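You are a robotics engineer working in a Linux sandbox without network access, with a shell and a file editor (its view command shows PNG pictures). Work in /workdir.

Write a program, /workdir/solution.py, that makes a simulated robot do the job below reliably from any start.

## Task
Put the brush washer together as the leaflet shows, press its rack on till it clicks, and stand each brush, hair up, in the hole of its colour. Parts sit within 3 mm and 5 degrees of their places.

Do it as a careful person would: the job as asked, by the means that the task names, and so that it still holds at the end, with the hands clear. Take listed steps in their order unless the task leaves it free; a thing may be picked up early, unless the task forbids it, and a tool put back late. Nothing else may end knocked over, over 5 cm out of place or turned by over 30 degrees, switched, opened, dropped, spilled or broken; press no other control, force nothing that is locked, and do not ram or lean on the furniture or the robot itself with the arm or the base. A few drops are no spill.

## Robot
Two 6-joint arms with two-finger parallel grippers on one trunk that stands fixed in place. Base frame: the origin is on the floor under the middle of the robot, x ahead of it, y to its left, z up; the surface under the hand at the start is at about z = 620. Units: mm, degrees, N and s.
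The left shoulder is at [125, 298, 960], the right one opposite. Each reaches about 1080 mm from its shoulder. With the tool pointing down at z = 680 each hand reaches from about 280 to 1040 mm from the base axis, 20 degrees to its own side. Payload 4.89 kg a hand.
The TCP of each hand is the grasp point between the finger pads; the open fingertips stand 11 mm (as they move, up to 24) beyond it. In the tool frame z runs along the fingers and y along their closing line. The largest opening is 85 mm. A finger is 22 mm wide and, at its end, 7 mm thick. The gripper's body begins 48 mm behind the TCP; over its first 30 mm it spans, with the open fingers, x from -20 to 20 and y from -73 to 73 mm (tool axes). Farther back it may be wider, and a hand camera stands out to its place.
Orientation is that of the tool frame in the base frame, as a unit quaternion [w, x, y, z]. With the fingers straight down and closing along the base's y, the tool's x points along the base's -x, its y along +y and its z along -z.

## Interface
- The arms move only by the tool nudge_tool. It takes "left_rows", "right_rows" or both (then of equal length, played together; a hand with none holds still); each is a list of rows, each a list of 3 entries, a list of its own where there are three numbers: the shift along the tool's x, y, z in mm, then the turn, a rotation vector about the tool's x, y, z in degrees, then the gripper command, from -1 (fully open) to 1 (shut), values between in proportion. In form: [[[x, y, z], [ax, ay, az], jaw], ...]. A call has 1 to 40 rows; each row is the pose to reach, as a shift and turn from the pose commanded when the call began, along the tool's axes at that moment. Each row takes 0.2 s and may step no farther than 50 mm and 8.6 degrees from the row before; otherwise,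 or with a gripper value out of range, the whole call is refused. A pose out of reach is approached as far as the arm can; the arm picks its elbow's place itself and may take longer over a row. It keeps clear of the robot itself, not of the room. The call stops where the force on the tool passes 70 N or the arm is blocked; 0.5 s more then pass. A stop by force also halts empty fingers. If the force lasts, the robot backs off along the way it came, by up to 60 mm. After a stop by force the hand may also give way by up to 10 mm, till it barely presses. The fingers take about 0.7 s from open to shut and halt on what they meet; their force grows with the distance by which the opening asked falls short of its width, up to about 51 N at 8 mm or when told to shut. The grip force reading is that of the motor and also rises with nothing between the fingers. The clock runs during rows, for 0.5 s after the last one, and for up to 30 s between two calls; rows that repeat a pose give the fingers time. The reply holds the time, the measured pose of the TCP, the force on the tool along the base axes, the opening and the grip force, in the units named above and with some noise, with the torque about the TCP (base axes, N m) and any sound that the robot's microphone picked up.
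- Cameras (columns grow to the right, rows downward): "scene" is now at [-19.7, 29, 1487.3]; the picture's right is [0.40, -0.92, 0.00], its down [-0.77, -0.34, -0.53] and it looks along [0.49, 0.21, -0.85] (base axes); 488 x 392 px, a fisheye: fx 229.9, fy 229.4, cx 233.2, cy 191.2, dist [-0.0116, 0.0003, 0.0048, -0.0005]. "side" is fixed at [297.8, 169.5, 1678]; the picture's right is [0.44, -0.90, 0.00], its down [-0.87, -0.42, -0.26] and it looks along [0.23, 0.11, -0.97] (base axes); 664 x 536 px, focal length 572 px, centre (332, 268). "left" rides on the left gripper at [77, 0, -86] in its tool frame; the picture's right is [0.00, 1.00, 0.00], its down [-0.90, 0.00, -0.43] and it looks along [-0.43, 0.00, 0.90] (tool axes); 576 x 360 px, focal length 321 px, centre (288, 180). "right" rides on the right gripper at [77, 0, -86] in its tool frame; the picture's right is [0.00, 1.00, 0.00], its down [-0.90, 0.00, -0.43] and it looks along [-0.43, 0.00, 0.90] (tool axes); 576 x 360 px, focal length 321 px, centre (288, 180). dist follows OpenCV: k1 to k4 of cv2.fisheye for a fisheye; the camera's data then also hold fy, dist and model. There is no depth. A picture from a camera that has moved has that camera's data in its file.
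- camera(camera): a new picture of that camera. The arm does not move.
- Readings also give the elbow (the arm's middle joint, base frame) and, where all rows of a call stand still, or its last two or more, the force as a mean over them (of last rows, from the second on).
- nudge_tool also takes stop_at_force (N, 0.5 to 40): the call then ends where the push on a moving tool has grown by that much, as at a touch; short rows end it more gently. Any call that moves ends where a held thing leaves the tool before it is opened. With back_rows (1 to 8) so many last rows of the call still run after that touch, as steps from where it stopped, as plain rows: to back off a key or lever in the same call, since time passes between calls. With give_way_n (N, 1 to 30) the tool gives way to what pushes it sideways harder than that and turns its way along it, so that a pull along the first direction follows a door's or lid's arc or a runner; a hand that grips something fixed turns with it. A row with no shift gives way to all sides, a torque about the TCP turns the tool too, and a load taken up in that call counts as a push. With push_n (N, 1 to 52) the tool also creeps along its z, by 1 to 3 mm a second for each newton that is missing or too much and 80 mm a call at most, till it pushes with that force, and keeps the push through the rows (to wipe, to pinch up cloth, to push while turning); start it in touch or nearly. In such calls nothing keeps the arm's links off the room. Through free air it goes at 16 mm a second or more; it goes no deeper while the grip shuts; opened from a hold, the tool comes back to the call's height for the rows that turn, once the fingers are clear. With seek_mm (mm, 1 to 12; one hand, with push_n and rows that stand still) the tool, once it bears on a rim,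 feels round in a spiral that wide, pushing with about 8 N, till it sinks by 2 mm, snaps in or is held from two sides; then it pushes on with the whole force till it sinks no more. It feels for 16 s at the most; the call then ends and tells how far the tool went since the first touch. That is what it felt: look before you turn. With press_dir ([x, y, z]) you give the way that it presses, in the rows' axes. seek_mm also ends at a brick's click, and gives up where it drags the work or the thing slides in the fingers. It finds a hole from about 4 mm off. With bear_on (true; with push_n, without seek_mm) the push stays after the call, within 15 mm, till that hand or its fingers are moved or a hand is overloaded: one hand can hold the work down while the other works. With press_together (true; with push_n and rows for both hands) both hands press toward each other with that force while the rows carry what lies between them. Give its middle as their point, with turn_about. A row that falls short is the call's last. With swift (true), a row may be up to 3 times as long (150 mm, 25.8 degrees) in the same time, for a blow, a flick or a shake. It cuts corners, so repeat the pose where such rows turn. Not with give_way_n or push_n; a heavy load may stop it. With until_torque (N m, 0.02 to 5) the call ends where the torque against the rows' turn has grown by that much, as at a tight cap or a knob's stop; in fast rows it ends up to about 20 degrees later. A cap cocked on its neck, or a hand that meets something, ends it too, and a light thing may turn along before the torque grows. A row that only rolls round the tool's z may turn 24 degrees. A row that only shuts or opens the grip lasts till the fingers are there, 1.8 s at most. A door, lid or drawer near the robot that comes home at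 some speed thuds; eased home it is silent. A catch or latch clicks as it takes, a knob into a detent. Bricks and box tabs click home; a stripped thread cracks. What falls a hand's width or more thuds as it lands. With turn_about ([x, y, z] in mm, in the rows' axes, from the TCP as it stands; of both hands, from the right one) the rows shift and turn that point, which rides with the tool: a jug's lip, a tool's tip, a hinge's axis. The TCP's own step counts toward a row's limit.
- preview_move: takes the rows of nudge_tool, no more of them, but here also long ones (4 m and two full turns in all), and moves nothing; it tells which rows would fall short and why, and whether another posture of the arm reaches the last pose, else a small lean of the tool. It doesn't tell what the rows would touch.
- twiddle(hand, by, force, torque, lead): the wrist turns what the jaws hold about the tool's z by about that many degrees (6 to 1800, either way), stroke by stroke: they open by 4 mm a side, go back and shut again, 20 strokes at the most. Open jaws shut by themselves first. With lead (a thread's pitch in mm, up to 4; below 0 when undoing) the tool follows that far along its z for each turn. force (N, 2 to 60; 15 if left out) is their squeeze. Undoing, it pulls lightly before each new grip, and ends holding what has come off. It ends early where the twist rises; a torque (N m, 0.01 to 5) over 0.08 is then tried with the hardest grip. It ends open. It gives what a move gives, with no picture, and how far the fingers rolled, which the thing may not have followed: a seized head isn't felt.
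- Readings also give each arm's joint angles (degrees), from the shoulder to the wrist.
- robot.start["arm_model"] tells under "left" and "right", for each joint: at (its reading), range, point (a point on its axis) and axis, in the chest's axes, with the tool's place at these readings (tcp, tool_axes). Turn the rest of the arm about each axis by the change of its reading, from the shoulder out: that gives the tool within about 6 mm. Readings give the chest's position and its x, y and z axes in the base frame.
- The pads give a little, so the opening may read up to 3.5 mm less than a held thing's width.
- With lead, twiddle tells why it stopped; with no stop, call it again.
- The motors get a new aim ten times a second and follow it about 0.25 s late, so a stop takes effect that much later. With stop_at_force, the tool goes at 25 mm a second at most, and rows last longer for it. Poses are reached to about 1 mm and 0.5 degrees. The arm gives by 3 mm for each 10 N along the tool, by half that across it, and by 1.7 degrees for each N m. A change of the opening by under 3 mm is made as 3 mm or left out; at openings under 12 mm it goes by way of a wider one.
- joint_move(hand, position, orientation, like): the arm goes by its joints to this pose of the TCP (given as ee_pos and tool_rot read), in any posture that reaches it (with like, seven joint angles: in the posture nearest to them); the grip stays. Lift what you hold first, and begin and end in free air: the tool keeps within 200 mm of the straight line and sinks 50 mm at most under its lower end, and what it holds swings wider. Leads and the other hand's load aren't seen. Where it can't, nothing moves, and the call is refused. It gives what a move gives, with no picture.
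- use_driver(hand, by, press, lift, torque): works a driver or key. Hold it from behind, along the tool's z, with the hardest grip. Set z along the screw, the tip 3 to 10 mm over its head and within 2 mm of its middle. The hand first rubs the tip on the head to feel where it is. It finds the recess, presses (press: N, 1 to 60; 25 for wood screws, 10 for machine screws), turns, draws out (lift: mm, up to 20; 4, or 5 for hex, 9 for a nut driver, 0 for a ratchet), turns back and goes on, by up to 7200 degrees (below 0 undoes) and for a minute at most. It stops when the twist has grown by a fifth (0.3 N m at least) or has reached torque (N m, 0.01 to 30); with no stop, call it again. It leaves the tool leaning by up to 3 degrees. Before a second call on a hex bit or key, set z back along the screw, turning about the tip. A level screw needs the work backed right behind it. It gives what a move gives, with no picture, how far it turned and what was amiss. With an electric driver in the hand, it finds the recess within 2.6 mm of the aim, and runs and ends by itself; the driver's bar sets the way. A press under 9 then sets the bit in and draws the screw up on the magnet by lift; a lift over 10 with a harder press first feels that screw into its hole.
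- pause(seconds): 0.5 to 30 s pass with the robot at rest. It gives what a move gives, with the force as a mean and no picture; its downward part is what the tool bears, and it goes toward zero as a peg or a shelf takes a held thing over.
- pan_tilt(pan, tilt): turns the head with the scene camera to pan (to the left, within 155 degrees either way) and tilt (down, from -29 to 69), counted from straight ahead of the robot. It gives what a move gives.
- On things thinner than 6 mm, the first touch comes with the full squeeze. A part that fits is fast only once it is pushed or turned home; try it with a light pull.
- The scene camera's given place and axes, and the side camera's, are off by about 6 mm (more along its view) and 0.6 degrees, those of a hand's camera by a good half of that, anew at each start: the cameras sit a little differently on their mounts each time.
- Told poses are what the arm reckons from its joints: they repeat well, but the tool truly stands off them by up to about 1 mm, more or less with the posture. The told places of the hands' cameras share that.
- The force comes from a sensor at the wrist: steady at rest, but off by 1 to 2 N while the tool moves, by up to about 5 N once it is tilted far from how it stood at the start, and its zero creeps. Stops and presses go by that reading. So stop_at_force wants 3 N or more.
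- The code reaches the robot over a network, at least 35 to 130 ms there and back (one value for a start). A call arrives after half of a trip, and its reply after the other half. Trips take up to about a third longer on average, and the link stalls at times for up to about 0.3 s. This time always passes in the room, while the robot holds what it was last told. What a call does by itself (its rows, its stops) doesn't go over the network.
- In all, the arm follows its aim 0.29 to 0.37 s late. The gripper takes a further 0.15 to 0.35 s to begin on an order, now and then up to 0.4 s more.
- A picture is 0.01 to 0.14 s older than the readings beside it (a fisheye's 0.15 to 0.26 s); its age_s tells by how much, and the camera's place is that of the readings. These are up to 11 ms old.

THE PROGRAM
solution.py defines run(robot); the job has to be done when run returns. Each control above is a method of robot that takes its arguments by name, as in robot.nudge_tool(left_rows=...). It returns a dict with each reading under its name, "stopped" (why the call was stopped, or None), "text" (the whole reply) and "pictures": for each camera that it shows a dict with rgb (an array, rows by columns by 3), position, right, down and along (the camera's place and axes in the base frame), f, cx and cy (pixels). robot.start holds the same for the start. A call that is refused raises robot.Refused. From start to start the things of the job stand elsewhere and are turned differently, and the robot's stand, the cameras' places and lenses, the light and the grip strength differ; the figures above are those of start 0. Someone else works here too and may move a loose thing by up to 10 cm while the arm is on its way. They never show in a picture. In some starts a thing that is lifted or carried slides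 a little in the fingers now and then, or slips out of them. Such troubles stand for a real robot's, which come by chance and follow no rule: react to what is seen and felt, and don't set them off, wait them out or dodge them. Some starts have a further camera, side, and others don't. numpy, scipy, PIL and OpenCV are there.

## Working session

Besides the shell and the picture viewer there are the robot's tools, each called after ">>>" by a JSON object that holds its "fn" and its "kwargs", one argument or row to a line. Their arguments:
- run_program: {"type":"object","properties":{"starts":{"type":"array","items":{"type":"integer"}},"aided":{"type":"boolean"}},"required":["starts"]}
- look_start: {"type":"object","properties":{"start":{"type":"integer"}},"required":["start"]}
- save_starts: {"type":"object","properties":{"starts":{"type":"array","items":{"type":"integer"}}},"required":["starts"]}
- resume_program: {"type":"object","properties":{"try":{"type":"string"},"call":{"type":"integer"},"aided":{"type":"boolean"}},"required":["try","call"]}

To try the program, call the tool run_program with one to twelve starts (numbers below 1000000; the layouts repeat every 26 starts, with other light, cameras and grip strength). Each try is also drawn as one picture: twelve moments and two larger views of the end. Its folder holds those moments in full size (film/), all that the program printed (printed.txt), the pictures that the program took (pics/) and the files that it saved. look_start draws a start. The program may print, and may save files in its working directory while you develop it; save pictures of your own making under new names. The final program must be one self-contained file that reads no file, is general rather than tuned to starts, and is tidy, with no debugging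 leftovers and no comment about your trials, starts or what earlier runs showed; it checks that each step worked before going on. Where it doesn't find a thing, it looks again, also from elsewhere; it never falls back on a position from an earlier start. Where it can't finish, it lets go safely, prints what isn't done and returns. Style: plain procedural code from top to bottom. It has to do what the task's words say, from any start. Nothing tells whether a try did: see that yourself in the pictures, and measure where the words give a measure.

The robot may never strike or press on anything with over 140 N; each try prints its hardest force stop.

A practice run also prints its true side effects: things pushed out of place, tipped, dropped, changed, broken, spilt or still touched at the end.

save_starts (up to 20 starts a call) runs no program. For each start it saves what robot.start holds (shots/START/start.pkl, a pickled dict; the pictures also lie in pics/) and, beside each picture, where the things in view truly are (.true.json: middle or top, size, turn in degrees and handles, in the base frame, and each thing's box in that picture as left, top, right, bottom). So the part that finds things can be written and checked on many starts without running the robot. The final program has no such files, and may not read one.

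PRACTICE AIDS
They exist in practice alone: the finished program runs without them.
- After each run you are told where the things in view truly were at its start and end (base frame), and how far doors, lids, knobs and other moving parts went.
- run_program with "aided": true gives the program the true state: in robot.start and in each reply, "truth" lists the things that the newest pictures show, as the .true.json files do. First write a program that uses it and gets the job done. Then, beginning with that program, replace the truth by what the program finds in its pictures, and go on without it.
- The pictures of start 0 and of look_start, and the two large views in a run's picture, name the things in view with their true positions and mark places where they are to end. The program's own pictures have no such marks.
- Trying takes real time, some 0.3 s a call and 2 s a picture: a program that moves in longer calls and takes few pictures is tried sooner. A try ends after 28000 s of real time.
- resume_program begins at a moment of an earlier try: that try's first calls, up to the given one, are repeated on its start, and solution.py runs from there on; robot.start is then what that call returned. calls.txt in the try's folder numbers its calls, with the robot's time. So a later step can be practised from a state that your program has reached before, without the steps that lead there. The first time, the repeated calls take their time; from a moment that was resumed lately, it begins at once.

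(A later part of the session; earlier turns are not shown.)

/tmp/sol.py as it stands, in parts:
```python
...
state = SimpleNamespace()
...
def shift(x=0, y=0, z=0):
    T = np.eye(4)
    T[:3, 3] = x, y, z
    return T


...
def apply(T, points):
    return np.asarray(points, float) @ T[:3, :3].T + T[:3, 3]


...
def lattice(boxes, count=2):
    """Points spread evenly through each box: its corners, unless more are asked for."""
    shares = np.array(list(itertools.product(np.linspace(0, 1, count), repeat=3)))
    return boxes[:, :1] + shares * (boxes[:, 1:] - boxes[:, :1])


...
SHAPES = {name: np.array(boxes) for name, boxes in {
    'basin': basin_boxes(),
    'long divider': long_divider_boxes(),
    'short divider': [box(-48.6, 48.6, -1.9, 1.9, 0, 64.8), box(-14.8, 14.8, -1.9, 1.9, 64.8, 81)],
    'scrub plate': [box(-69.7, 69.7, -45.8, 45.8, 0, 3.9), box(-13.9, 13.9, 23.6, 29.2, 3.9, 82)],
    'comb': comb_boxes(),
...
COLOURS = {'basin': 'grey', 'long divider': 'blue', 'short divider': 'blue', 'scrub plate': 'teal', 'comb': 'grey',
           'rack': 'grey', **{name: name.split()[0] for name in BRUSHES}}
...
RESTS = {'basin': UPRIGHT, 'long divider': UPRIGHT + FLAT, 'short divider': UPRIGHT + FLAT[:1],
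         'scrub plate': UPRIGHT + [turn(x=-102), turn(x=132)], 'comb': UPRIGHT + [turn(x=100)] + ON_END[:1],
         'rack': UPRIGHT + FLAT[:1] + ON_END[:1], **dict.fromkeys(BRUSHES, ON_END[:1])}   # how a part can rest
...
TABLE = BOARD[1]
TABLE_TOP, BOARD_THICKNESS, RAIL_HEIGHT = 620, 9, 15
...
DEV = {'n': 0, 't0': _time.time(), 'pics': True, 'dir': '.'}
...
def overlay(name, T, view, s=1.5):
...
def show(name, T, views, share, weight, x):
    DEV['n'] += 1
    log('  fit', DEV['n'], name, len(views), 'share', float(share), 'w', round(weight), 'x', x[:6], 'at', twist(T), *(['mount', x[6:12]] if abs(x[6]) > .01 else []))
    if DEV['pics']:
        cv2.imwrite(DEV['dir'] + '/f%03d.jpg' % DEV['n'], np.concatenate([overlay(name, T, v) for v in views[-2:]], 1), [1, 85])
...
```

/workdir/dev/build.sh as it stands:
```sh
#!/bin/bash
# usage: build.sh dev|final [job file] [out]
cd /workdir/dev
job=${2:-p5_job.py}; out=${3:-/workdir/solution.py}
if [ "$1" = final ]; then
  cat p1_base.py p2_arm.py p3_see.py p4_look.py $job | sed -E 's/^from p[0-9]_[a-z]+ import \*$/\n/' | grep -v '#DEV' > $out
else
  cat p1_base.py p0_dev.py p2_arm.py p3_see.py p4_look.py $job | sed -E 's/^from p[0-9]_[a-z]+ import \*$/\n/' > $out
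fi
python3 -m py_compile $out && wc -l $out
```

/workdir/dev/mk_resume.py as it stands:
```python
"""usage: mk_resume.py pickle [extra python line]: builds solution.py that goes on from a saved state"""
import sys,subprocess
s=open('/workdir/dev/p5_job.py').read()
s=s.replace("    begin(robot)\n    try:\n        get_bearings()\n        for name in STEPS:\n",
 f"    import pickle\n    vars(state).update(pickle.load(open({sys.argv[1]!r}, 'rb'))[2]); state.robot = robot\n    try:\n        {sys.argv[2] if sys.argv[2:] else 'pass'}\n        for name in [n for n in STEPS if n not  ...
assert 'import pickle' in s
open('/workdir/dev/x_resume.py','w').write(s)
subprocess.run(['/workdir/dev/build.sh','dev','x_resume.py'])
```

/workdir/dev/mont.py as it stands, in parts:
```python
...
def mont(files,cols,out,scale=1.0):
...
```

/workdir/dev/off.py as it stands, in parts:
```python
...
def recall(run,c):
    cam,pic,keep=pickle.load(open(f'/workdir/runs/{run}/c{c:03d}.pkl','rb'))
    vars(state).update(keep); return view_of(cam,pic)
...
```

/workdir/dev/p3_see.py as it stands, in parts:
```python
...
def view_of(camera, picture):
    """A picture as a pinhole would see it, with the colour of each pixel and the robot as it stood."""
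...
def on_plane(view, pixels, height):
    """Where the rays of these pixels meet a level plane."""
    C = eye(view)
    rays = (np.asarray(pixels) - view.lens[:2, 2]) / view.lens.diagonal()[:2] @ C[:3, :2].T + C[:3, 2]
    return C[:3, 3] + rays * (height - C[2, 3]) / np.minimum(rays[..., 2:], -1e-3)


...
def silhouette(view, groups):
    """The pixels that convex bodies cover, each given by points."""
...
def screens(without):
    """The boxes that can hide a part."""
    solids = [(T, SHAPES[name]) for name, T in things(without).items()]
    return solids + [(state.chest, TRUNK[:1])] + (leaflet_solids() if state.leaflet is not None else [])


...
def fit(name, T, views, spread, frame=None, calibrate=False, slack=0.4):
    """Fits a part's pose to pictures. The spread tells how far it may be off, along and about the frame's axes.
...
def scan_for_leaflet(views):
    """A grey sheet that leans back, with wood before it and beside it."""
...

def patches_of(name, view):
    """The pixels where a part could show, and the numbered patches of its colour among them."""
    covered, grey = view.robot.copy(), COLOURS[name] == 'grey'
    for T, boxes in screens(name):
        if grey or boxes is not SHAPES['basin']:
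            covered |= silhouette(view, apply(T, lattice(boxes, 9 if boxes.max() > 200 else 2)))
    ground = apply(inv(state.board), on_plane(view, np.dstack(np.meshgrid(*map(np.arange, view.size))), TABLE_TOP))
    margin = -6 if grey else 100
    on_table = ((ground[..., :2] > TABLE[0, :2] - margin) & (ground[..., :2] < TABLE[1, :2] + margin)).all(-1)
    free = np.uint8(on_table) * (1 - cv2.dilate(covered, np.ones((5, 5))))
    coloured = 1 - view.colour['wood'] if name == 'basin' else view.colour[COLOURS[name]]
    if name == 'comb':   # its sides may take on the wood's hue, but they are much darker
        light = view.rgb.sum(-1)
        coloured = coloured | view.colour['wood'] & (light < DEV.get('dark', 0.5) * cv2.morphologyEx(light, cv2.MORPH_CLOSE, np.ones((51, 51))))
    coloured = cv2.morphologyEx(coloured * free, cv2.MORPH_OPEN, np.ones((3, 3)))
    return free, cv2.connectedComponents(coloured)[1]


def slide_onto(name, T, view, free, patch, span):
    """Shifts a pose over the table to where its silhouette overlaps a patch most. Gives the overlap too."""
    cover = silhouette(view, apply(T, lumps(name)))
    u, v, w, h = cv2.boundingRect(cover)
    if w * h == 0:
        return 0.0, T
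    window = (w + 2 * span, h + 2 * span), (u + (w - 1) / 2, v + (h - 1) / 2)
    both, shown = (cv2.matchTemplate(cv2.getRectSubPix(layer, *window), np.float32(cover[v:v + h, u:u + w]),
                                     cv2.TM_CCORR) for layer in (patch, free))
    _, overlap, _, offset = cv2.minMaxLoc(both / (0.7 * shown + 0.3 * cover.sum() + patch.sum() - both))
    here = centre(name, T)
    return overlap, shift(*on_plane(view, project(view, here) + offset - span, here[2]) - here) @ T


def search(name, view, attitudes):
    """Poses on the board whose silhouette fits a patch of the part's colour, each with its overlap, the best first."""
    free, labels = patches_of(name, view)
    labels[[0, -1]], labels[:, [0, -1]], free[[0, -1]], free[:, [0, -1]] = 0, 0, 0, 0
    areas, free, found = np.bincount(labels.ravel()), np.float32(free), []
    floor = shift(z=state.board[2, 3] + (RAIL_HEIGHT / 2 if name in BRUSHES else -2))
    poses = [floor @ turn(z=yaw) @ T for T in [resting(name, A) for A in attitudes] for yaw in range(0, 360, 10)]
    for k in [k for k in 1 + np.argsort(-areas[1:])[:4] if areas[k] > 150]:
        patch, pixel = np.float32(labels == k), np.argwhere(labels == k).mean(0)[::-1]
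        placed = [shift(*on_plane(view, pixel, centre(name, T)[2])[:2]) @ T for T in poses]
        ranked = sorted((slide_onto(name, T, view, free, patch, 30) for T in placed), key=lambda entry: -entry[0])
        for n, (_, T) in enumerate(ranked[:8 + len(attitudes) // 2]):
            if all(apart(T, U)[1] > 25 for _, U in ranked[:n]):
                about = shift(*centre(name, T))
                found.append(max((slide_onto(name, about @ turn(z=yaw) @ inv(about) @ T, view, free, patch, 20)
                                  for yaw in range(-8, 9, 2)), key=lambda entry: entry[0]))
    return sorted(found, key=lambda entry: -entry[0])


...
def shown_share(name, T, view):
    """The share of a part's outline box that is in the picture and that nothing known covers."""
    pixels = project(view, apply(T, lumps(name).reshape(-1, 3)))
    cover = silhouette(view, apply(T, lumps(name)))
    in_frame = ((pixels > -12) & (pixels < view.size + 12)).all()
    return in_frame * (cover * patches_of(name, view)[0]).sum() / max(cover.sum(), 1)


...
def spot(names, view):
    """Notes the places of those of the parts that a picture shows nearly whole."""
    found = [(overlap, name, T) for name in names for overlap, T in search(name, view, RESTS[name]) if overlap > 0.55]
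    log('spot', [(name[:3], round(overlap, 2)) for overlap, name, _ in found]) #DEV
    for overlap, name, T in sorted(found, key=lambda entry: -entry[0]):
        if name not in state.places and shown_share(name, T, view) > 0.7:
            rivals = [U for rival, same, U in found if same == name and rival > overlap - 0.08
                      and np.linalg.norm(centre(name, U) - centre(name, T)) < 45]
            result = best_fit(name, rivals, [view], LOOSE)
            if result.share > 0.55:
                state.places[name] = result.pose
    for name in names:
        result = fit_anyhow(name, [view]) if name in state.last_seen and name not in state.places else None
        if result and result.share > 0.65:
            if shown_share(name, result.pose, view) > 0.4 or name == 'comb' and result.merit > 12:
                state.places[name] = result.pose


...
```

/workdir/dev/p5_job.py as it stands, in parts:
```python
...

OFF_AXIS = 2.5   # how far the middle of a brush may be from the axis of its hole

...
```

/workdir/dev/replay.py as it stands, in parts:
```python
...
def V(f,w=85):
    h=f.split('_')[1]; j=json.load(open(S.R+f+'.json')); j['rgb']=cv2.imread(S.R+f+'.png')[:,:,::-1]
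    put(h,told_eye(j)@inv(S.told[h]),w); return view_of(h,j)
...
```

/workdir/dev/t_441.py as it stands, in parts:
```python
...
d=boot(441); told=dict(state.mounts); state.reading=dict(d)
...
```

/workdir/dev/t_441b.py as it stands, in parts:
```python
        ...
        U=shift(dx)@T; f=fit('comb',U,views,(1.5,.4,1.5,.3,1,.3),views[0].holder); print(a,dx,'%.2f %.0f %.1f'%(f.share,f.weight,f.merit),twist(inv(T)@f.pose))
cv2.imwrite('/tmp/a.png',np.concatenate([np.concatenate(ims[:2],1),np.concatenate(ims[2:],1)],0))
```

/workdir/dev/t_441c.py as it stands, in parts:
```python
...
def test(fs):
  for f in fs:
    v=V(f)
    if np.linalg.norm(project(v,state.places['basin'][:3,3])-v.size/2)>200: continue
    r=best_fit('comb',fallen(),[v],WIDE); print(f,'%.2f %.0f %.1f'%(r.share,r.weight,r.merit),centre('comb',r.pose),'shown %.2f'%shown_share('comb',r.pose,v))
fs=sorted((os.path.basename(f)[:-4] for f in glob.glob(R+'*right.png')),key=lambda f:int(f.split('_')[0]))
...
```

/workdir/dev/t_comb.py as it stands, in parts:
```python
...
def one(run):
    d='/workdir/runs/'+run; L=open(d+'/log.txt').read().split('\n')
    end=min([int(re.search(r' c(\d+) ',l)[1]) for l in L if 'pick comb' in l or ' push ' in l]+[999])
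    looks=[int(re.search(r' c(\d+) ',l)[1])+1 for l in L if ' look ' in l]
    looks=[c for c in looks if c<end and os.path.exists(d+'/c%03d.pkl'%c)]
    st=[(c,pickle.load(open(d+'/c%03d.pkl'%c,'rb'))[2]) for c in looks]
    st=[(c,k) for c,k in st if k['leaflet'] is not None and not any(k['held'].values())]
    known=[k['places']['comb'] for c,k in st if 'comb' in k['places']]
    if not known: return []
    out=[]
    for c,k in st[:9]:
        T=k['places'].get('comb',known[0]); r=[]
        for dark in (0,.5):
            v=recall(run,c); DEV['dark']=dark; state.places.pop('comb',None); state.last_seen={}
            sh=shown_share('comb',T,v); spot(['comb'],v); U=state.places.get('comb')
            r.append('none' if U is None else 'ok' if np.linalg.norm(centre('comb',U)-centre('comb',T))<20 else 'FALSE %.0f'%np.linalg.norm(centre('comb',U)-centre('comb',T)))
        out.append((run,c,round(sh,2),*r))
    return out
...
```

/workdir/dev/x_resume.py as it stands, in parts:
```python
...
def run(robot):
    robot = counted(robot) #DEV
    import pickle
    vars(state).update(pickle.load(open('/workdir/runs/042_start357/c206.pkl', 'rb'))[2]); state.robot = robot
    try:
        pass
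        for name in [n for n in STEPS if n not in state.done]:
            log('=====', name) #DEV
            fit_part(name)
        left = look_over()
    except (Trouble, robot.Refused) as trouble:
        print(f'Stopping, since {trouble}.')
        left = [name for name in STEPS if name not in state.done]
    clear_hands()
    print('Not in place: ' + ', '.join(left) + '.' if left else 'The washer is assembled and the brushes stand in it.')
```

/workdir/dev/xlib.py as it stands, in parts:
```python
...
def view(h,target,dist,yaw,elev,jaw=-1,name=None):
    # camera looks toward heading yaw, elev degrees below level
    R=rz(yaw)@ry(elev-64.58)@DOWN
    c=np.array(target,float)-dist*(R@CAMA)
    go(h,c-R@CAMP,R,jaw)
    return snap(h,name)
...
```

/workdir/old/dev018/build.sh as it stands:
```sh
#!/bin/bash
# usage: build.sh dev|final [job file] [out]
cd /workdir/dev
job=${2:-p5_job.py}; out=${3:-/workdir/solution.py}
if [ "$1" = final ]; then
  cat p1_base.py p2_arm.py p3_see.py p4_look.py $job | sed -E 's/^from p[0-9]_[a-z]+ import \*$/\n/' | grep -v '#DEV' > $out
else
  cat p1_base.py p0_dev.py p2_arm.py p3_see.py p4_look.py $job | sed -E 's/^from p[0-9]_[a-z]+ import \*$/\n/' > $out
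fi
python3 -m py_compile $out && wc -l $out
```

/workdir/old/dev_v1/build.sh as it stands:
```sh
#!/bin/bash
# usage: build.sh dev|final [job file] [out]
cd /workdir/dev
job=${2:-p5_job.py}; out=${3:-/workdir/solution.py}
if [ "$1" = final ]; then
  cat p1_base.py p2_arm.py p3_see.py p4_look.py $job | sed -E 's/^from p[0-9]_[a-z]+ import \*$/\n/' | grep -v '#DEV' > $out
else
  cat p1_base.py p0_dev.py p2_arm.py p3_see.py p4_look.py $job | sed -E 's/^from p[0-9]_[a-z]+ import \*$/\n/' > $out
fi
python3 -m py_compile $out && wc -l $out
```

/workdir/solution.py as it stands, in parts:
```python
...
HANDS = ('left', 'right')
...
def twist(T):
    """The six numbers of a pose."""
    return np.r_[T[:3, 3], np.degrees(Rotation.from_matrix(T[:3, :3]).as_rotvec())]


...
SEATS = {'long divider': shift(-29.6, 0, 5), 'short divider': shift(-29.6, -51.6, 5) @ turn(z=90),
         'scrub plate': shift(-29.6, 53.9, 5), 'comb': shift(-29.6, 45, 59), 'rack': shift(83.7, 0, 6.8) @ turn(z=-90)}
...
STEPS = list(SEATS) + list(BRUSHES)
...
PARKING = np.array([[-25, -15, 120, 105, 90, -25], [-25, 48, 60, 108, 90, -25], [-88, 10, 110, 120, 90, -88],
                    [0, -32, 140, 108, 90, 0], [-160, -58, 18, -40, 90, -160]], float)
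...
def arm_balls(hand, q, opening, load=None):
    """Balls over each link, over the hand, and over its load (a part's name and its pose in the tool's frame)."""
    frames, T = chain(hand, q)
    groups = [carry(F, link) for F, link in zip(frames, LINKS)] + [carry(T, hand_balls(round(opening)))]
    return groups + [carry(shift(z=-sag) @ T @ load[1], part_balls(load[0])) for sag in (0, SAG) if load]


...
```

```bash
cd /workdir/dev && cat > t_comb2.py <<'E'
from off import *
DEV['pics']=False
ims=[]
for run,c in [('029_start276',43),('029_start272',42),('029_start272',81),('029_start281',45),('029_start263',47),('035_start354',42),('035_start347',49),('035_start341',38),('035_start359',45),('035_start357',40),('042_start357',56),('045_start390',43)]:
    v=recall(run,c); state.places.pop('comb',None); state.last_seen={}
    fd=search('comb',v,RESTS['comb']); spot(['comb'],v); U=state.places.get('comb')
    f=fit('comb',U,[v],(1,)*6) if U is not None else None
    print(run,c,list(state.places),[round(o,2) for o,_ in fd[:3]],f and '%.2f %.0f'%(f.share,f.weight))
    im=overlay('comb',U if U is not None else fd[0][1],v,1); lab=cv2.rotate(np.uint8(patches_of('comb',v)[1]>0),1)
    im[lab>0]=im[lab>0]//2+np.uint8([0,110,0]); ims.append(im)
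mont(ims,3,'/tmp/a.png')
E
python3 t_comb2.py
```

```text
029_start276 43 ['basin', 'scrub plate', 'short divider', 'long divider', 'rack', 'red brush', 'green brush', 'comb'] [0.82, 0.81, 0.75] 0.63 31
029_start272 42 ['basin', 'scrub plate', 'short divider', 'long divider', 'green brush', 'red brush', 'yellow brush', 'rack'] [0.79, 0.79, 0.77] None
029_start272 81 ['basin', 'scrub plate', 'short divider', 'green brush', 'red brush', 'yellow brush', 'rack', 'long divider', 'comb'] [0.64, 0.61, 0.56] 0.59 51
029_start281 45 ['basin', 'scrub plate', 'short divider', 'long divider', 'rack', 'green brush', 'red brush', 'yellow brush'] [0.49, 0.48, 0.39] None
029_start263 47 ['basin', 'scrub plate', 'short divider', 'long divider', 'rack', 'green brush', 'red brush', 'yellow brush', 'comb'] [0.57, 0.57, 0.55] 0.57 34
035_start354 42 ['basin', 'scrub plate', 'short divider', 'long divider', 'rack', 'green brush', 'red brush', 'comb'] [0.88, 0.85, 0.48] 0.65 29
035_start347 49 ['basin', 'scrub plate', 'short divider', 'long divider', 'red brush', 'green brush', 'yellow brush', 'rack', 'comb'] [0.6, 0.59, 0.58] 0.93 21
035_start341 38 ['basin', 'scrub plate', 'short divider', 'long divider', 'green brush', 'red brush', 'yellow brush', 'comb'] [0.81, 0.8, 0.73] 0.76 13
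035_start359 45 ['basin', 'scrub plate', 'short divider', 'long divider', 'rack', 'green brush', 'red brush', 'yellow brush'] [0.54, 0.53, 0.44] None
035_start357 40 ['basin', 'short divider', 'long divider', 'rack', 'red brush', 'green brush', 'comb'] [0.66, 0.66, 0.62] 0.63 19
042_start357 56 ['basin', 'short divider', 'long divider', 'green brush', 'red brush', 'rack', 'scrub plate', 'comb'] [0.72, 0.69, 0.67] 0.59 22
045_start390 43 ['basin', 'scrub plate', 'short divider', 'long divider', 'red brush', 'rack', 'green brush', 'yellow brush', 'comb'] [0.71, 0.7, 0.7] 0.60 60
```

View /tmp/a.png

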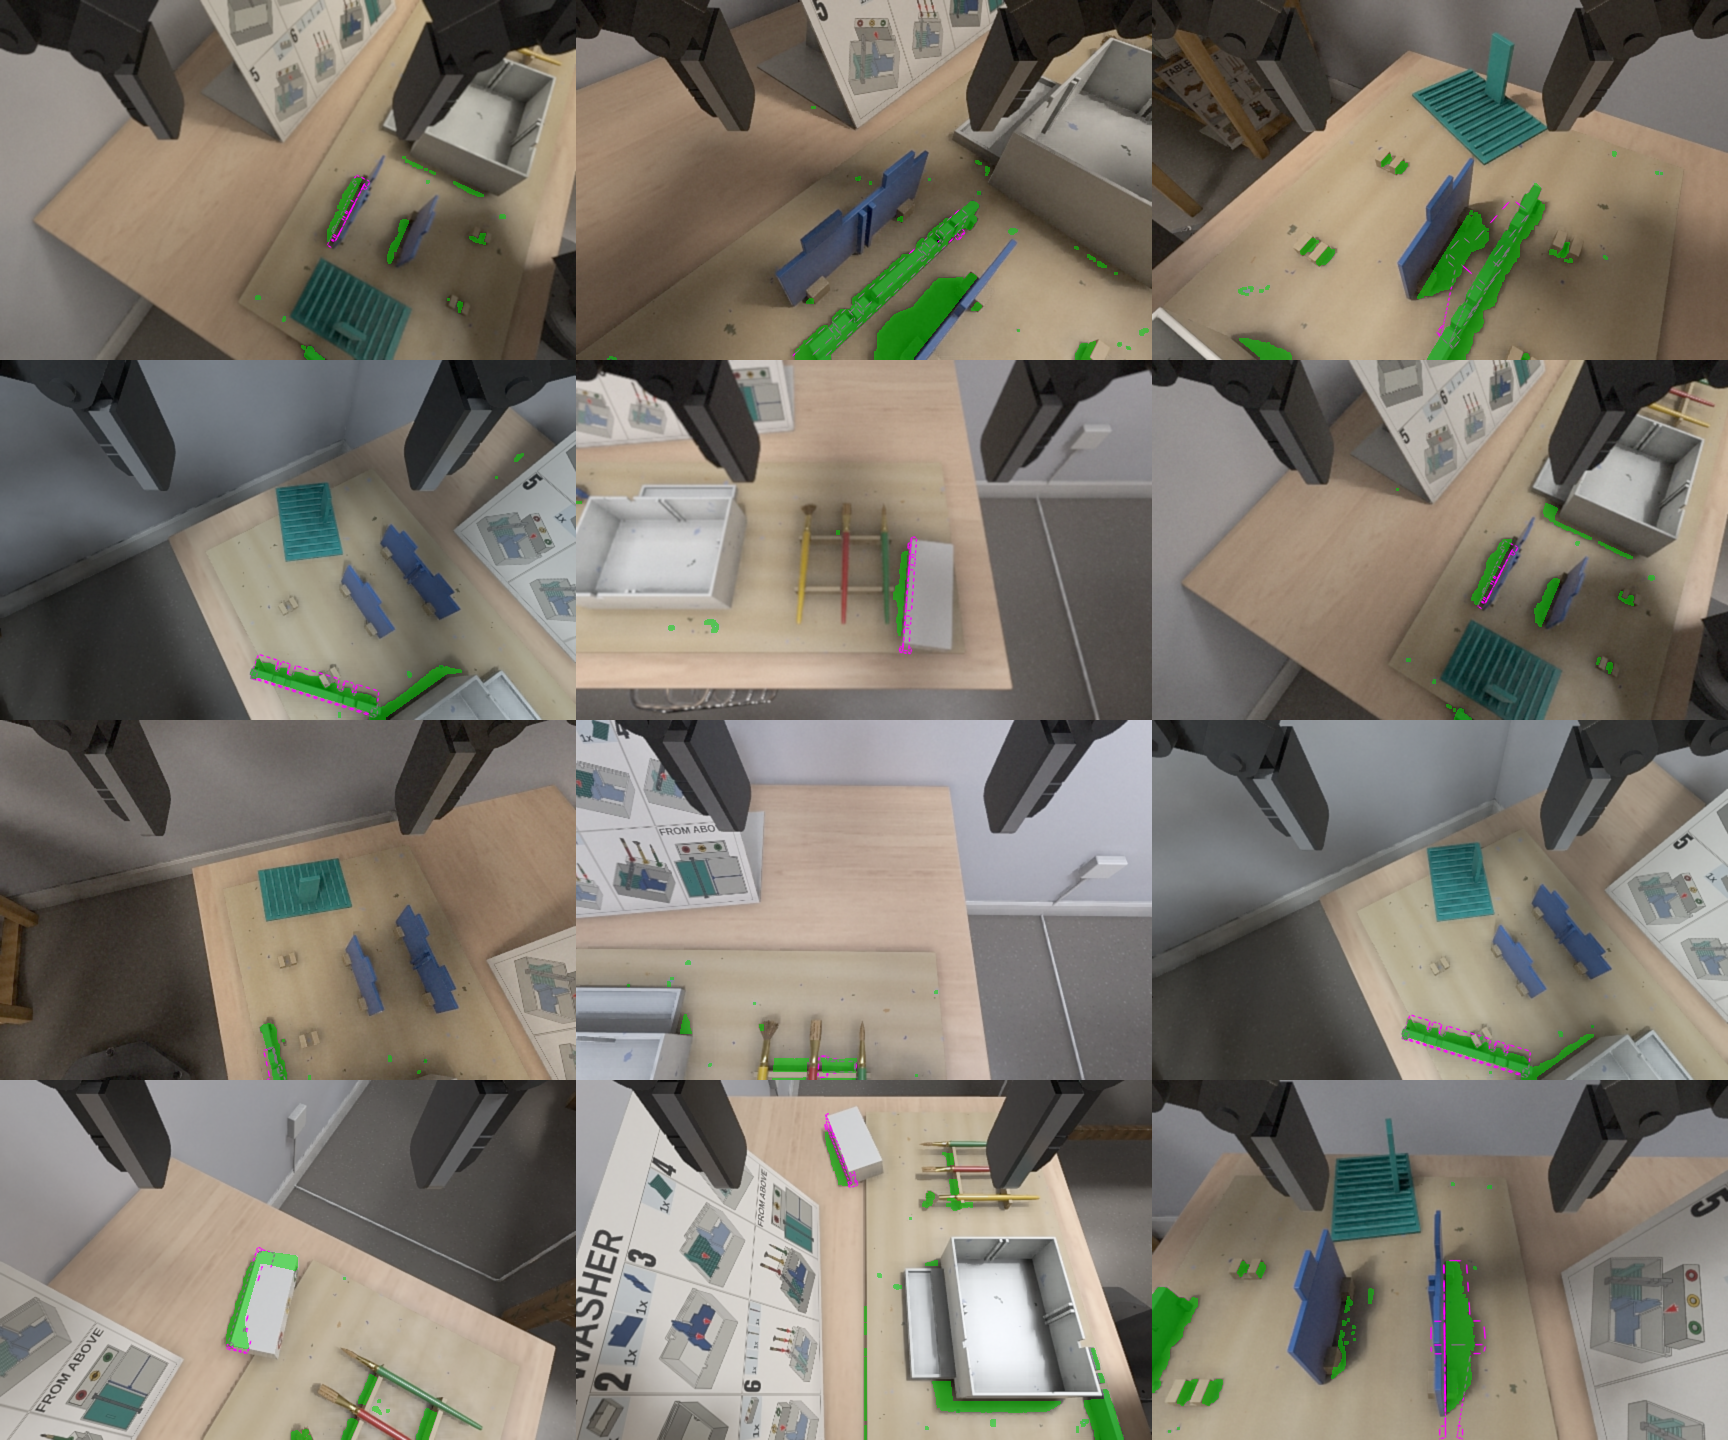

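```bash
cd /workdir/dev && python3 - <<'E'
s=open('p3_see.py').read()
a=s.index('def patches_of(name, view):'); b=s.index('def slide_onto(')
new='''def free_pixels(name, view):
    """The pixels where a part could show."""
    covered, grey = view.robot.copy(), COLOURS[name] == 'grey'
    for T, boxes in screens(name):
        if grey or boxes is not SHAPES['basin']:
            covered |= silhouette(view, apply(T, lattice(boxes, 9 if boxes.max() > 200 else 2)))
    ground = apply(inv(state.board), on_plane(view, np.dstack(np.meshgrid(*map(np.arange, view.size))), TABLE_TOP))
    margin = -6 if grey else 100
    on_table = ((ground[..., :2] > TABLE[0, :2] - margin) & (ground[..., :2] < TABLE[1, :2] + margin)).all(-1)
    covered[[0, -1]], covered[:, [0, -1]] = 1, 1
    return np.uint8(on_table) * (1 - cv2.dilate(covered, np.ones((5, 5))))


def patches_of(name, view, free):
    """Yields the largest patches of a part's colour among the free pixels."""
    coloured = 1 - view.colour['wood'] if name == 'basin' else view.colour[COLOURS[name]]
    layers = [cv2.morphologyEx(coloured * free, cv2.MORPH_OPEN, np.ones((3, 3)))]
    if name == 'comb':   # its sides may take on the wood's hue, but they are much darker
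        light = view.rgb.sum(-1)
        dark = light < 0.5 * cv2.morphologyEx(light, cv2.MORPH_CLOSE, np.ones((51, 51)))
        layers.append(layers[0] | dark * free * cv2.dilate(layers[0], np.ones((31, 31))))
    for layer in layers[:DEV.get('layers', 2)]:
        labels = cv2.connectedComponents(layer)[1]
        areas = np.bincount(labels.ravel())
        yield from (np.float32(labels == k) for k in 1 + np.argsort(-areas[1:])[:4] if areas[k] > 150)


'''
s=s[:a]+new+s[b:]
old=s[s.index("    free, labels = patches_of(name, view)\n"):s.index("    floor = shift(z=state.board[2, 3] + (RAIL")]
s=s.replace(old,"    free, found = free_pixels(name, view), []\n")
old="""    for k in [k for k in 1 + np.argsort(-areas[1:])[:4] if areas[k] > 150]:
        patch, pixel = np.float32(labels == k), np.argwhere(labels == k).mean(0)[::-1]
"""
new="""    for patch in patches_of(name, view, free):
        pixel = np.argwhere(patch).mean(0)[::-1]
"""
assert old in s; s=s.replace(old,new)
old="cv2.getRectSubPix(layer, *window), np.float32(cover[v:v + h, u:u + w]),\n                                     cv2.TM_CCORR) for layer in (patch, free))"
assert old in s
s=s.replace("cv2.TM_CCORR) for layer in (patch, free))","cv2.TM_CCORR) for layer in (patch, free))")
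s=s.replace("    free, found = free_pixels(name, view), []\n","    free, found = np.float32(free_pixels(name, view)), []\n")
s=s.replace("layers = [cv2.morphologyEx(coloured * free, cv2.MORPH_OPEN","layers = [cv2.morphologyEx(coloured * free, cv2.MORPH_OPEN").replace("layers.append(layers[0] | dark * free * cv2.dilate(layers[0], np.ones((31, 31))))","layers.append(layers[0] + dark * free * cv2.dilate(layers[0], np.ones((31, 31))))").replace("cv2.connectedComponents(layer)[1]","cv2.connectedComponents(np.uint8(layer))[1]")
s=s.replace("(cover * patches_of(name, view)[0]).sum()","(cover * free_pixels(name, view)).sum()")
open('p3_see.py','w').write(s)
E
sed -i "s/DEV\['dark'\]=dark/DEV['layers']=dark/; s/for dark in (0,.5)/for dark in (1,2)/" t_comb.py; sed -i '/free,lab=/d; /^mont/d' t_418.py; python3 t_418.py | grep '\[(' | sed 's/np.float64//g' | cut -c1-130; time timeout 500 python3 t_comb.py
```

```text
271_right [(0.84, 2, (0.0)), (0.84, 2, (0.0)), (0.69, 2, (0.0))] true shown 0.00 share 0.92 w 23 
274_right [(0.85, 6, (0.88)), (0.85, 6, (0.88)), (0.77, 13, (0.94))] true shown 0.91 share 0.76 w 42    ghost 0.63 20 2.7
277_right [(0.81, 3, (0.76)), (0.81, 3, (0.76)), (0.66, 14, (0.78))] true shown 0.77 share 0.79 w 38    ghost 0.35 35 -5.3
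281_right [(0.85, 4, (0.97)), (0.85, 4, (0.97)), (0.85, 16, (0.98))] true shown 0.96 share 0.83 w 51    ghost 0.30 49 -10.0
285_right [(0.68, 81, (0.99)), (0.67, 4, (0.77)), (0.67, 4, (0.77))] true shown 0.76 share 0.92 w 32    ghost 0.41 44 -4.0
294_right [(0.42, 138, (0.53)), (0.42, 138, (0.53)), (0.38, 145, (0.28))] true shown 0.00 share 0.00 w 0    ghost 0.00 0 0.0
298_right [(0.62, 4, (0.83)), (0.62, 4, (0.83)), (0.51, 83, (0.4))] true shown 0.84 share 0.91 w 32    ghost 0.40 34 -3.3
304_right [(0.85, 2, (0.0)), (0.85, 2, (0.0)), (0.8, 199, (0.91))] true shown 0.00 share 0.82 w 19    ghost 0.34 29 -4.8
307_right [(0.85, 3, (0.95)), (0.85, 3, (0.95)), (0.84, 15, (0.97))] true shown 0.95 share 0.85 w 49    ghost 0.28 41 -8.9
324_right [(0.86, 2, (0.98)), (0.86, 2, (0.98)), (0.59, 14, (0.98))] true shown 0.98 share 0.84 w 41 
327_right [(0.9, 4, (0.0)), (0.9, 4, (0.0)), (0.87, 14, (0.93))] true shown 0.00 share 0.76 w 25    ghost 0.55 40 2.0
330_right [(0.84, 4, (1.0)), (0.84, 4, (1.0)), (0.79, 14, (0.99))] true shown 0.99 share 0.83 w 31    ghost 0.29 40 -8.4
333_right [(0.7, 16, (0.52)), (0.66, 4, (0.51)), (0.66, 4, (0.51))] true shown 0.49 share 0.76 w 28    ghost 0.29 34 -7.2
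338_right [(0.6, 5, (0.92)), (0.6, 5, (0.92)), (0.6, 6, (0.86))] true shown 0.88 share 0.92 w 37    ghost 0.38 26 -3.0
Counter({(np.False_, 'none', 'none'): 173, (np.True_, 'ok', 'ok'): 39, (np.False_, 'none', 'FALSE'): 6, (np.False_, 'none', 'ok'): 3, (np.True_, 'none', 'ok'): 1, (np.True_, 'FALSE', 'FALSE'): 1, (np.False_, 'FALSE', 'FALSE'): 1, (np.False_, 'ok', 'ok'): 1})
('029_start272', 81, np.float64(0.0), 'none', 'FALSE 73')
('035_start347', 49, np.float64(0.0), 'none', 'FALSE 88')
('035_start359', 51, np.float64(0.92), 'FALSE 27', 'FALSE 27')
('035_start357', 40, np.float64(0.0), 'none', 'FALSE 579')
('042_start357', 53, np.float64(0.0), 'FALSE 136', 'FALSE 136')
('042_start357', 56, np.float64(0.0), 'none', 'FALSE 199')
('042_start383', 55, np.float64(0.7), 'none', 'FALSE 208')
('045_start407', 48, np.float64(0.0), 'none', 'FALSE 77')
real	1m58.126s
user	3m48.925s
sys	0m1.327s
```

```bash
cd /workdir/dev && python3 - <<'E'
s=open('p3_see.py').read()
old="""            if result.share > 0.55:
                state.places[name] = result.pose
"""
new="""            DEV['last'] = round(result.share, 2), round(result.weight) #DEV
            if result.share > (0.7 if name == 'comb' else 0.55):   # a shadow can look much like the comb
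                state.places[name] = result.pose
"""
assert old in s; open('p3_see.py','w').write(s.replace(old,new))
s=open('t_comb.py').read()
s=s.replace("out.append((run,c,round(sh,2),*r))","out.append((run,c,round(sh,2),*r,DEV.pop('last',None)))")
s+="print(sorted(float(r[5][0]) for r in R if r[4]=='ok'))\n"
open('t_comb.py','w').write(s)
E
time timeout 500 python3 t_comb.py | sed 's/np.float64//g'
```

```text
Counter({(np.False_, 'none', 'none'): 178, (np.True_, 'ok', 'ok'): 39, (np.False_, 'none', 'ok'): 3, (np.False_, 'none', 'FALSE'): 2, (np.True_, 'none', 'ok'): 1, (np.True_, 'FALSE', 'FALSE'): 1, (np.False_, 'ok', 'ok'): 1})
('035_start347', 49, (0.0), 'none', 'FALSE 88', ((0.9), 26))
('035_start359', 51, (0.92), 'FALSE 27', 'FALSE 21', ((0.75), 59))
('045_start407', 48, (0.0), 'none', 'FALSE 77', ((0.84), 11))
[0.82, 0.84, 0.84, 0.87, 0.87, 0.88, 0.89, 0.89, 0.89, 0.89, 0.9, 0.9, 0.9, 0.91, 0.92, 0.92, 0.93, 0.94, 0.94, 0.94, 0.95, 0.95, 0.95, 0.95, 0.96, 0.96, 0.96, 0.96, 0.96, 0.96, 0.96, 0.96, 0.97, 0.97, 0.97, 0.97, 0.98, 0.98, 0.98, 0.98, 0.99, 0.99, 1.0, 1.0]
real	1m56.302s
user	3m46.625s
sys	0m0.977s
```

```bash
cd /workdir/dev && sed -i "/DEV\['last'\]/d; s/layers\[:DEV.get('layers', 2)\]/layers/" p3_see.py && cat > t_441d.py <<'E'
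from t_441 import *
state.places={'basin':shift(587.5,-.8,629.7)}; state.board=state.places['basin']; state.done=[]
for n in STEPS[:3]: state.places[n]=state.places['basin']@SEATS[n]; state.done.append(n)
state.leaflet=scan_for_leaflet([view_of('scene',d['pictures']['scene']),V('040_right')])[0]; print(twist(state.leaflet))
state.places['comb']=state.places['basin']@SEATS['comb']
state.homes={'right':PARKING[0],'left':PARKING[2]}; state.ranges['left'][1,1]=0
state.parked={h:np.concatenate(arm_balls(h,state.homes[h],85)) for h in HANDS}; state.opening['right']=16
print(state.backward,d['left_joint angles'])
keep={a:b for a,b in vars(state).items() if a!='robot'}; keep['reading']={}
pickle.dump((None,None,keep),open('/workdir/dev/s441.pkl','wb'))
E
python3 t_441d.py | tail -2; python3 mk_resume.py /workdir/dev/s441.pkl "rest(); state.aim = {h: tool(h) for h in HANDS}; inspect('comb'); fit_part('comb'); clear_hands(); return"
```

```text
[911.11  72.07 620.7    0.     0.    -8.48]
{'left': np.False_, 'right': np.False_} [-21.0, -27.4, 0.0, 136.9, 109.6, 90.0, -20.9]
2114 /workdir/solution.py
```

>>> {"fn": "resume_program", "kwargs": {
  "try": "046_start441",
  "call": 223
}}

```text
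start 441: the program ran to its end; ended at 609 s after 2 calls; force stops 0; side effects: none; picture: runs/048_start441/film.png
truly, at the start (base frame, mm): long divider middle [668.0, 240.0, 672.0], turned 180.0 degrees; short divider middle [583.0, 240.0, 672.0], turned -90.0 degrees; scrub plate middle [624.0, 385.0, 670.0], turned 96.0 degrees; wiper comb middle [452.0, 282.0, 635.0], turned 180.0 degrees; flat wash brush middle [555.0, -271.0, 649.0], turned -90.0 degrees; stippling brush middle [555.0, -209.0, 649.0], turned -90.0 degrees; pointed brush middle [555.0, -331.0, 649.0], turned -90.0 degrees; brush rack middle [734.0, -287.0, 646.0], turned 136.0 degrees; brush basin middle [588.0, 0.0, 664.0], turned -90.0 degrees
truly, at the end (base frame, mm): long divider middle [558.0, -2.0, 674.0], turned -90.0 degrees; short divider middle [558.0, -51.0, 674.0], turned -90.0 degrees; scrub plate middle [558.0, 54.0, 675.0], turned -90.0 degrees; wiper comb middle [572.0, 45.0, 684.0], turned -90.0 degrees; flat wash brush middle [555.0, -271.0, 649.0], turned -90.0 degrees; stippling brush middle [555.0, -209.0, 649.0], turned -90.0 degrees; pointed brush middle [555.0, -331.0, 649.0], turned -90.0 degrees; brush rack middle [734.0, -287.0, 646.0], turned 136.0 degrees
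truly, parts that move: top plan chest drawer slides from 0 (shut) to 613 (open) mm: 0 at the start, 0 to 0 on the way, 0 at the end; second plan chest drawer slides from 0 (shut) to 613 (open) mm: 0 at the start, 0 to 0 on the way, 0 at the end; third plan chest drawer slides from 0 (shut) to 613 (open) mm: 0 at the start, 0 to 0 on the way, 0 at the end
Stopping, since the left arm found no way back.
While clearing the hands, the left arm found no way back.
While clearing the hands, the left arm found no way back.
Not in place: comb, rack, red brush, yellow brush, green brush.
```

```bash
cd /workdir/dev && sed -i "s/state.homes={'right':PARKING\[0\],'left':PARKING\[2\]}/state.homes={'right':PARKING[0],'left':np.delete(np.array(d['left_joint angles'],float),2)}/" t_441d.py && python3 t_441d.py | tail -1; python3 mk_resume.py /workdir/dev/s441.pkl "rest(); state.aim = {h: tool(h) for h in HANDS}; choose_home('left'); log('homes', *state.homes.values()); inspect('comb'); fit_part('comb'); clear_hands(); return"; cat ../runs/048_start441/log.txt | tail
```

```text
{'left': np.False_, 'right': np.False_} [-21.0, -27.4, 0.0, 136.9, 109.6, 90.0, -20.9]
2114 /workdir/solution.py
 602.0 c1 no way left None
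 602.0 c1 no way left None
 609.2 c2 nudge right 32 {} off 3.00 0.30 [-0.3  0.   0.7] 16.80 [-25. -16. 120. 105.  90. -25.] 
 609.2 c2 no way left None
```

>>> {"fn": "resume_program", "kwargs": {
  "try": "046_start441",
  "call": 223
}}

```text
start 441: the program ran to its end; ended at 758 s after 50 calls; force stops 0; side effects: none; picture: runs/049_start441/film.png
truly, at the start (base frame, mm): long divider middle [668.0, 240.0, 672.0], turned 180.0 degrees; short divider middle [583.0, 240.0, 672.0], turned -90.0 degrees; scrub plate middle [624.0, 385.0, 670.0], turned 96.0 degrees; wiper comb middle [452.0, 282.0, 635.0], turned 180.0 degrees; flat wash brush middle [555.0, -271.0, 649.0], turned -90.0 degrees; stippling brush middle [555.0, -209.0, 649.0], turned -90.0 degrees; pointed brush middle [555.0, -331.0, 649.0], turned -90.0 degrees; brush rack middle [734.0, -287.0, 646.0], turned 136.0 degrees; brush basin middle [588.0, 0.0, 664.0], turned -90.0 degrees
truly, at the end (base frame, mm): long divider middle [558.0, -2.0, 674.0], turned -90.0 degrees; short divider middle [558.0, -51.0, 674.0], turned -90.0 degrees; scrub plate middle [558.0, 55.0, 675.0], turned -89.0 degrees; wiper comb middle [558.0, 46.0, 702.0], turned 90.0 degrees; flat wash brush middle [555.0, -271.0, 649.0], turned -90.0 degrees; stippling brush middle [555.0, -209.0, 649.0], turned -90.0 degrees; pointed brush middle [555.0, -331.0, 649.0], turned -90.0 degrees; brush rack middle [734.0, -287.0, 646.0], turned 136.0 degrees
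truly, parts that move: top plan chest drawer slides from 0 (shut) to 613 (open) mm: 0 at the start, 0 to 0 on the way, 0 at the end; second plan chest drawer slides from 0 (shut) to 613 (open) mm: 0 at the start, 0 to 0 on the way, 0 at the end; third plan chest drawer slides from 0 (shut) to 613 (open) mm: 0 at the start, 0 to 0 on the way, 0 at the end
```

```bash
cd /workdir && sed -i 's/^OFF_AXIS = 2.5 /OFF_AXIS = 2.2 /' dev/p5_job.py && dev/build.sh final && grep -nE "DEV|[^.]log\(|pickle|[^_]open\(|show\(|truth" solution.py; awk 'length>120{print FILENAME": "FNR}' solution.py; diff old/final_v2.py solution.py; cp solution.py old/final_v3.py; mkdir -p old/dev_v3 && cp dev/p*.py old/dev_v3/
```

```text
2032 /workdir/solution.py
883,884c883,884
< def patches_of(name, view):
<     """The pixels where a part could show, and the numbered patches of its colour among them."""
---
> def free_pixels(name, view):
>     """The pixels where a part could show."""
892c892,897
<     free = np.uint8(on_table) * (1 - cv2.dilate(covered, np.ones((5, 5))))
---
>     covered[[0, -1]], covered[:, [0, -1]] = 1, 1
>     return np.uint8(on_table) * (1 - cv2.dilate(covered, np.ones((5, 5))))
> 
> 
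> def patches_of(name, view, free):
>     """Yields the largest patches of a part's colour among the free pixels."""
894,895c899,907
<     coloured = cv2.morphologyEx(coloured * free, cv2.MORPH_OPEN, np.ones((3, 3)))
<     return free, cv2.connectedComponents(coloured)[1]
---
>     layers = [cv2.morphologyEx(coloured * free, cv2.MORPH_OPEN, np.ones((3, 3)))]
>     if name == 'comb':   # its sides may take on the wood's hue, but they are much darker
>         light = view.rgb.sum(-1)
>         dark = light < 0.5 * cv2.morphologyEx(light, cv2.MORPH_CLOSE, np.ones((51, 51)))
>         layers.append(layers[0] + dark * free * cv2.dilate(layers[0], np.ones((31, 31))))
>     for layer in layers:
>         labels = cv2.connectedComponents(np.uint8(layer))[1]
>         areas = np.bincount(labels.ravel())
>         yield from (np.float32(labels == k) for k in 1 + np.argsort(-areas[1:])[:4] if areas[k] > 150)
914,916c926
<     free, labels = patches_of(name, view)
<     labels[[0, -1]], labels[:, [0, -1]], free[[0, -1]], free[:, [0, -1]] = 0, 0, 0, 0
<     areas, free, found = np.bincount(labels.ravel()), np.float32(free), []
---
>     free, found = np.float32(free_pixels(name, view)), []
919,920c929,930
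<     for k in [k for k in 1 + np.argsort(-areas[1:])[:4] if areas[k] > 150]:
<         patch, pixel = np.float32(labels == k), np.argwhere(labels == k).mean(0)[::-1]
---
>     for patch in patches_of(name, view, free):
>         pixel = np.argwhere(patch).mean(0)[::-1]
949c959
<     return in_frame * (cover * patches_of(name, view)[0]).sum() / max(cover.sum(), 1)
---
>     return in_frame * (cover * free_pixels(name, view)).sum() / max(cover.sum(), 1)
985a996,1001
> def fallen_combs():
>     """Poses of a comb that has one end in its notch and the other down in the basin."""
>     return [state.places['basin'] @ SEATS['comb'] @ turn(z=roll) @ shift(73) @ turn(y=-pitch) @ shift(out - 73)
>             for roll in (0, 180) for pitch, out in ((19, 12), (22, 24), (26, 38))]
> 
> 
988c1004
<     poses = tumbled(name, views)
---
>     poses = tumbled(name, views) + (fallen_combs() if name == 'comb' else [])
1000c1016
<             if result.share > 0.55:
---
>             if result.share > (0.7 if name == 'comb' else 0.55):   # a shadow can look much like the comb
1004,1005c1020,1022
<         if result and result.share > 0.65 and shown_share(name, result.pose, view) > 0.4:
<             state.places[name] = result.pose
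---
>         if result and result.share > 0.65:
>             if shown_share(name, result.pose, view) > 0.4 or name == 'comb' and result.merit > 12:
>                 state.places[name] = result.pose
1494a1512
>     state.down_when_taken[hand] = -tool(hand)[2, :3]
1548c1566
<     False if the part could not be made out.
---
>     It may have slid in any direction that has been down since it was taken. False if it could not be made out.
1553,1555c1571,1574
<         down, farthest = -frame[2, :3] * [1, 0, 1], 96 if result.share < 0.6 else 48
<         slid = [frame @ shift(*sag * down) @ turn(y=angle) @ H
<                 for sag in range(0, farthest + 1, 12) for angle in range(-30, 31, 15)]
---
>         now, then, farthest = -frame[2, :3], state.down_when_taken[hand], 96 if result.share < 0.6 else 48
>         downs = np.linspace(now, then, 1 + int(2.5 * np.linalg.norm(now - then))) * [1, 0, 1]
>         sags = [np.zeros(3)] + [sag * down for down in downs for sag in range(12, farthest + 1, 12)]
>         slid = [frame @ shift(*sag) @ turn(y=angle) @ H for sag in sags for angle in range(-30, 31, 15)]
1898c1917
< OFF_AXIS = 2.5   # how far the middle of a brush may be from the axis of its hole
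---
> OFF_AXIS = 2.2   # how far the middle of a brush may be from the axis of its hole
1973c1992
<     state.misses = []
---
>     state.misses, state.down_when_taken = [], {}
```

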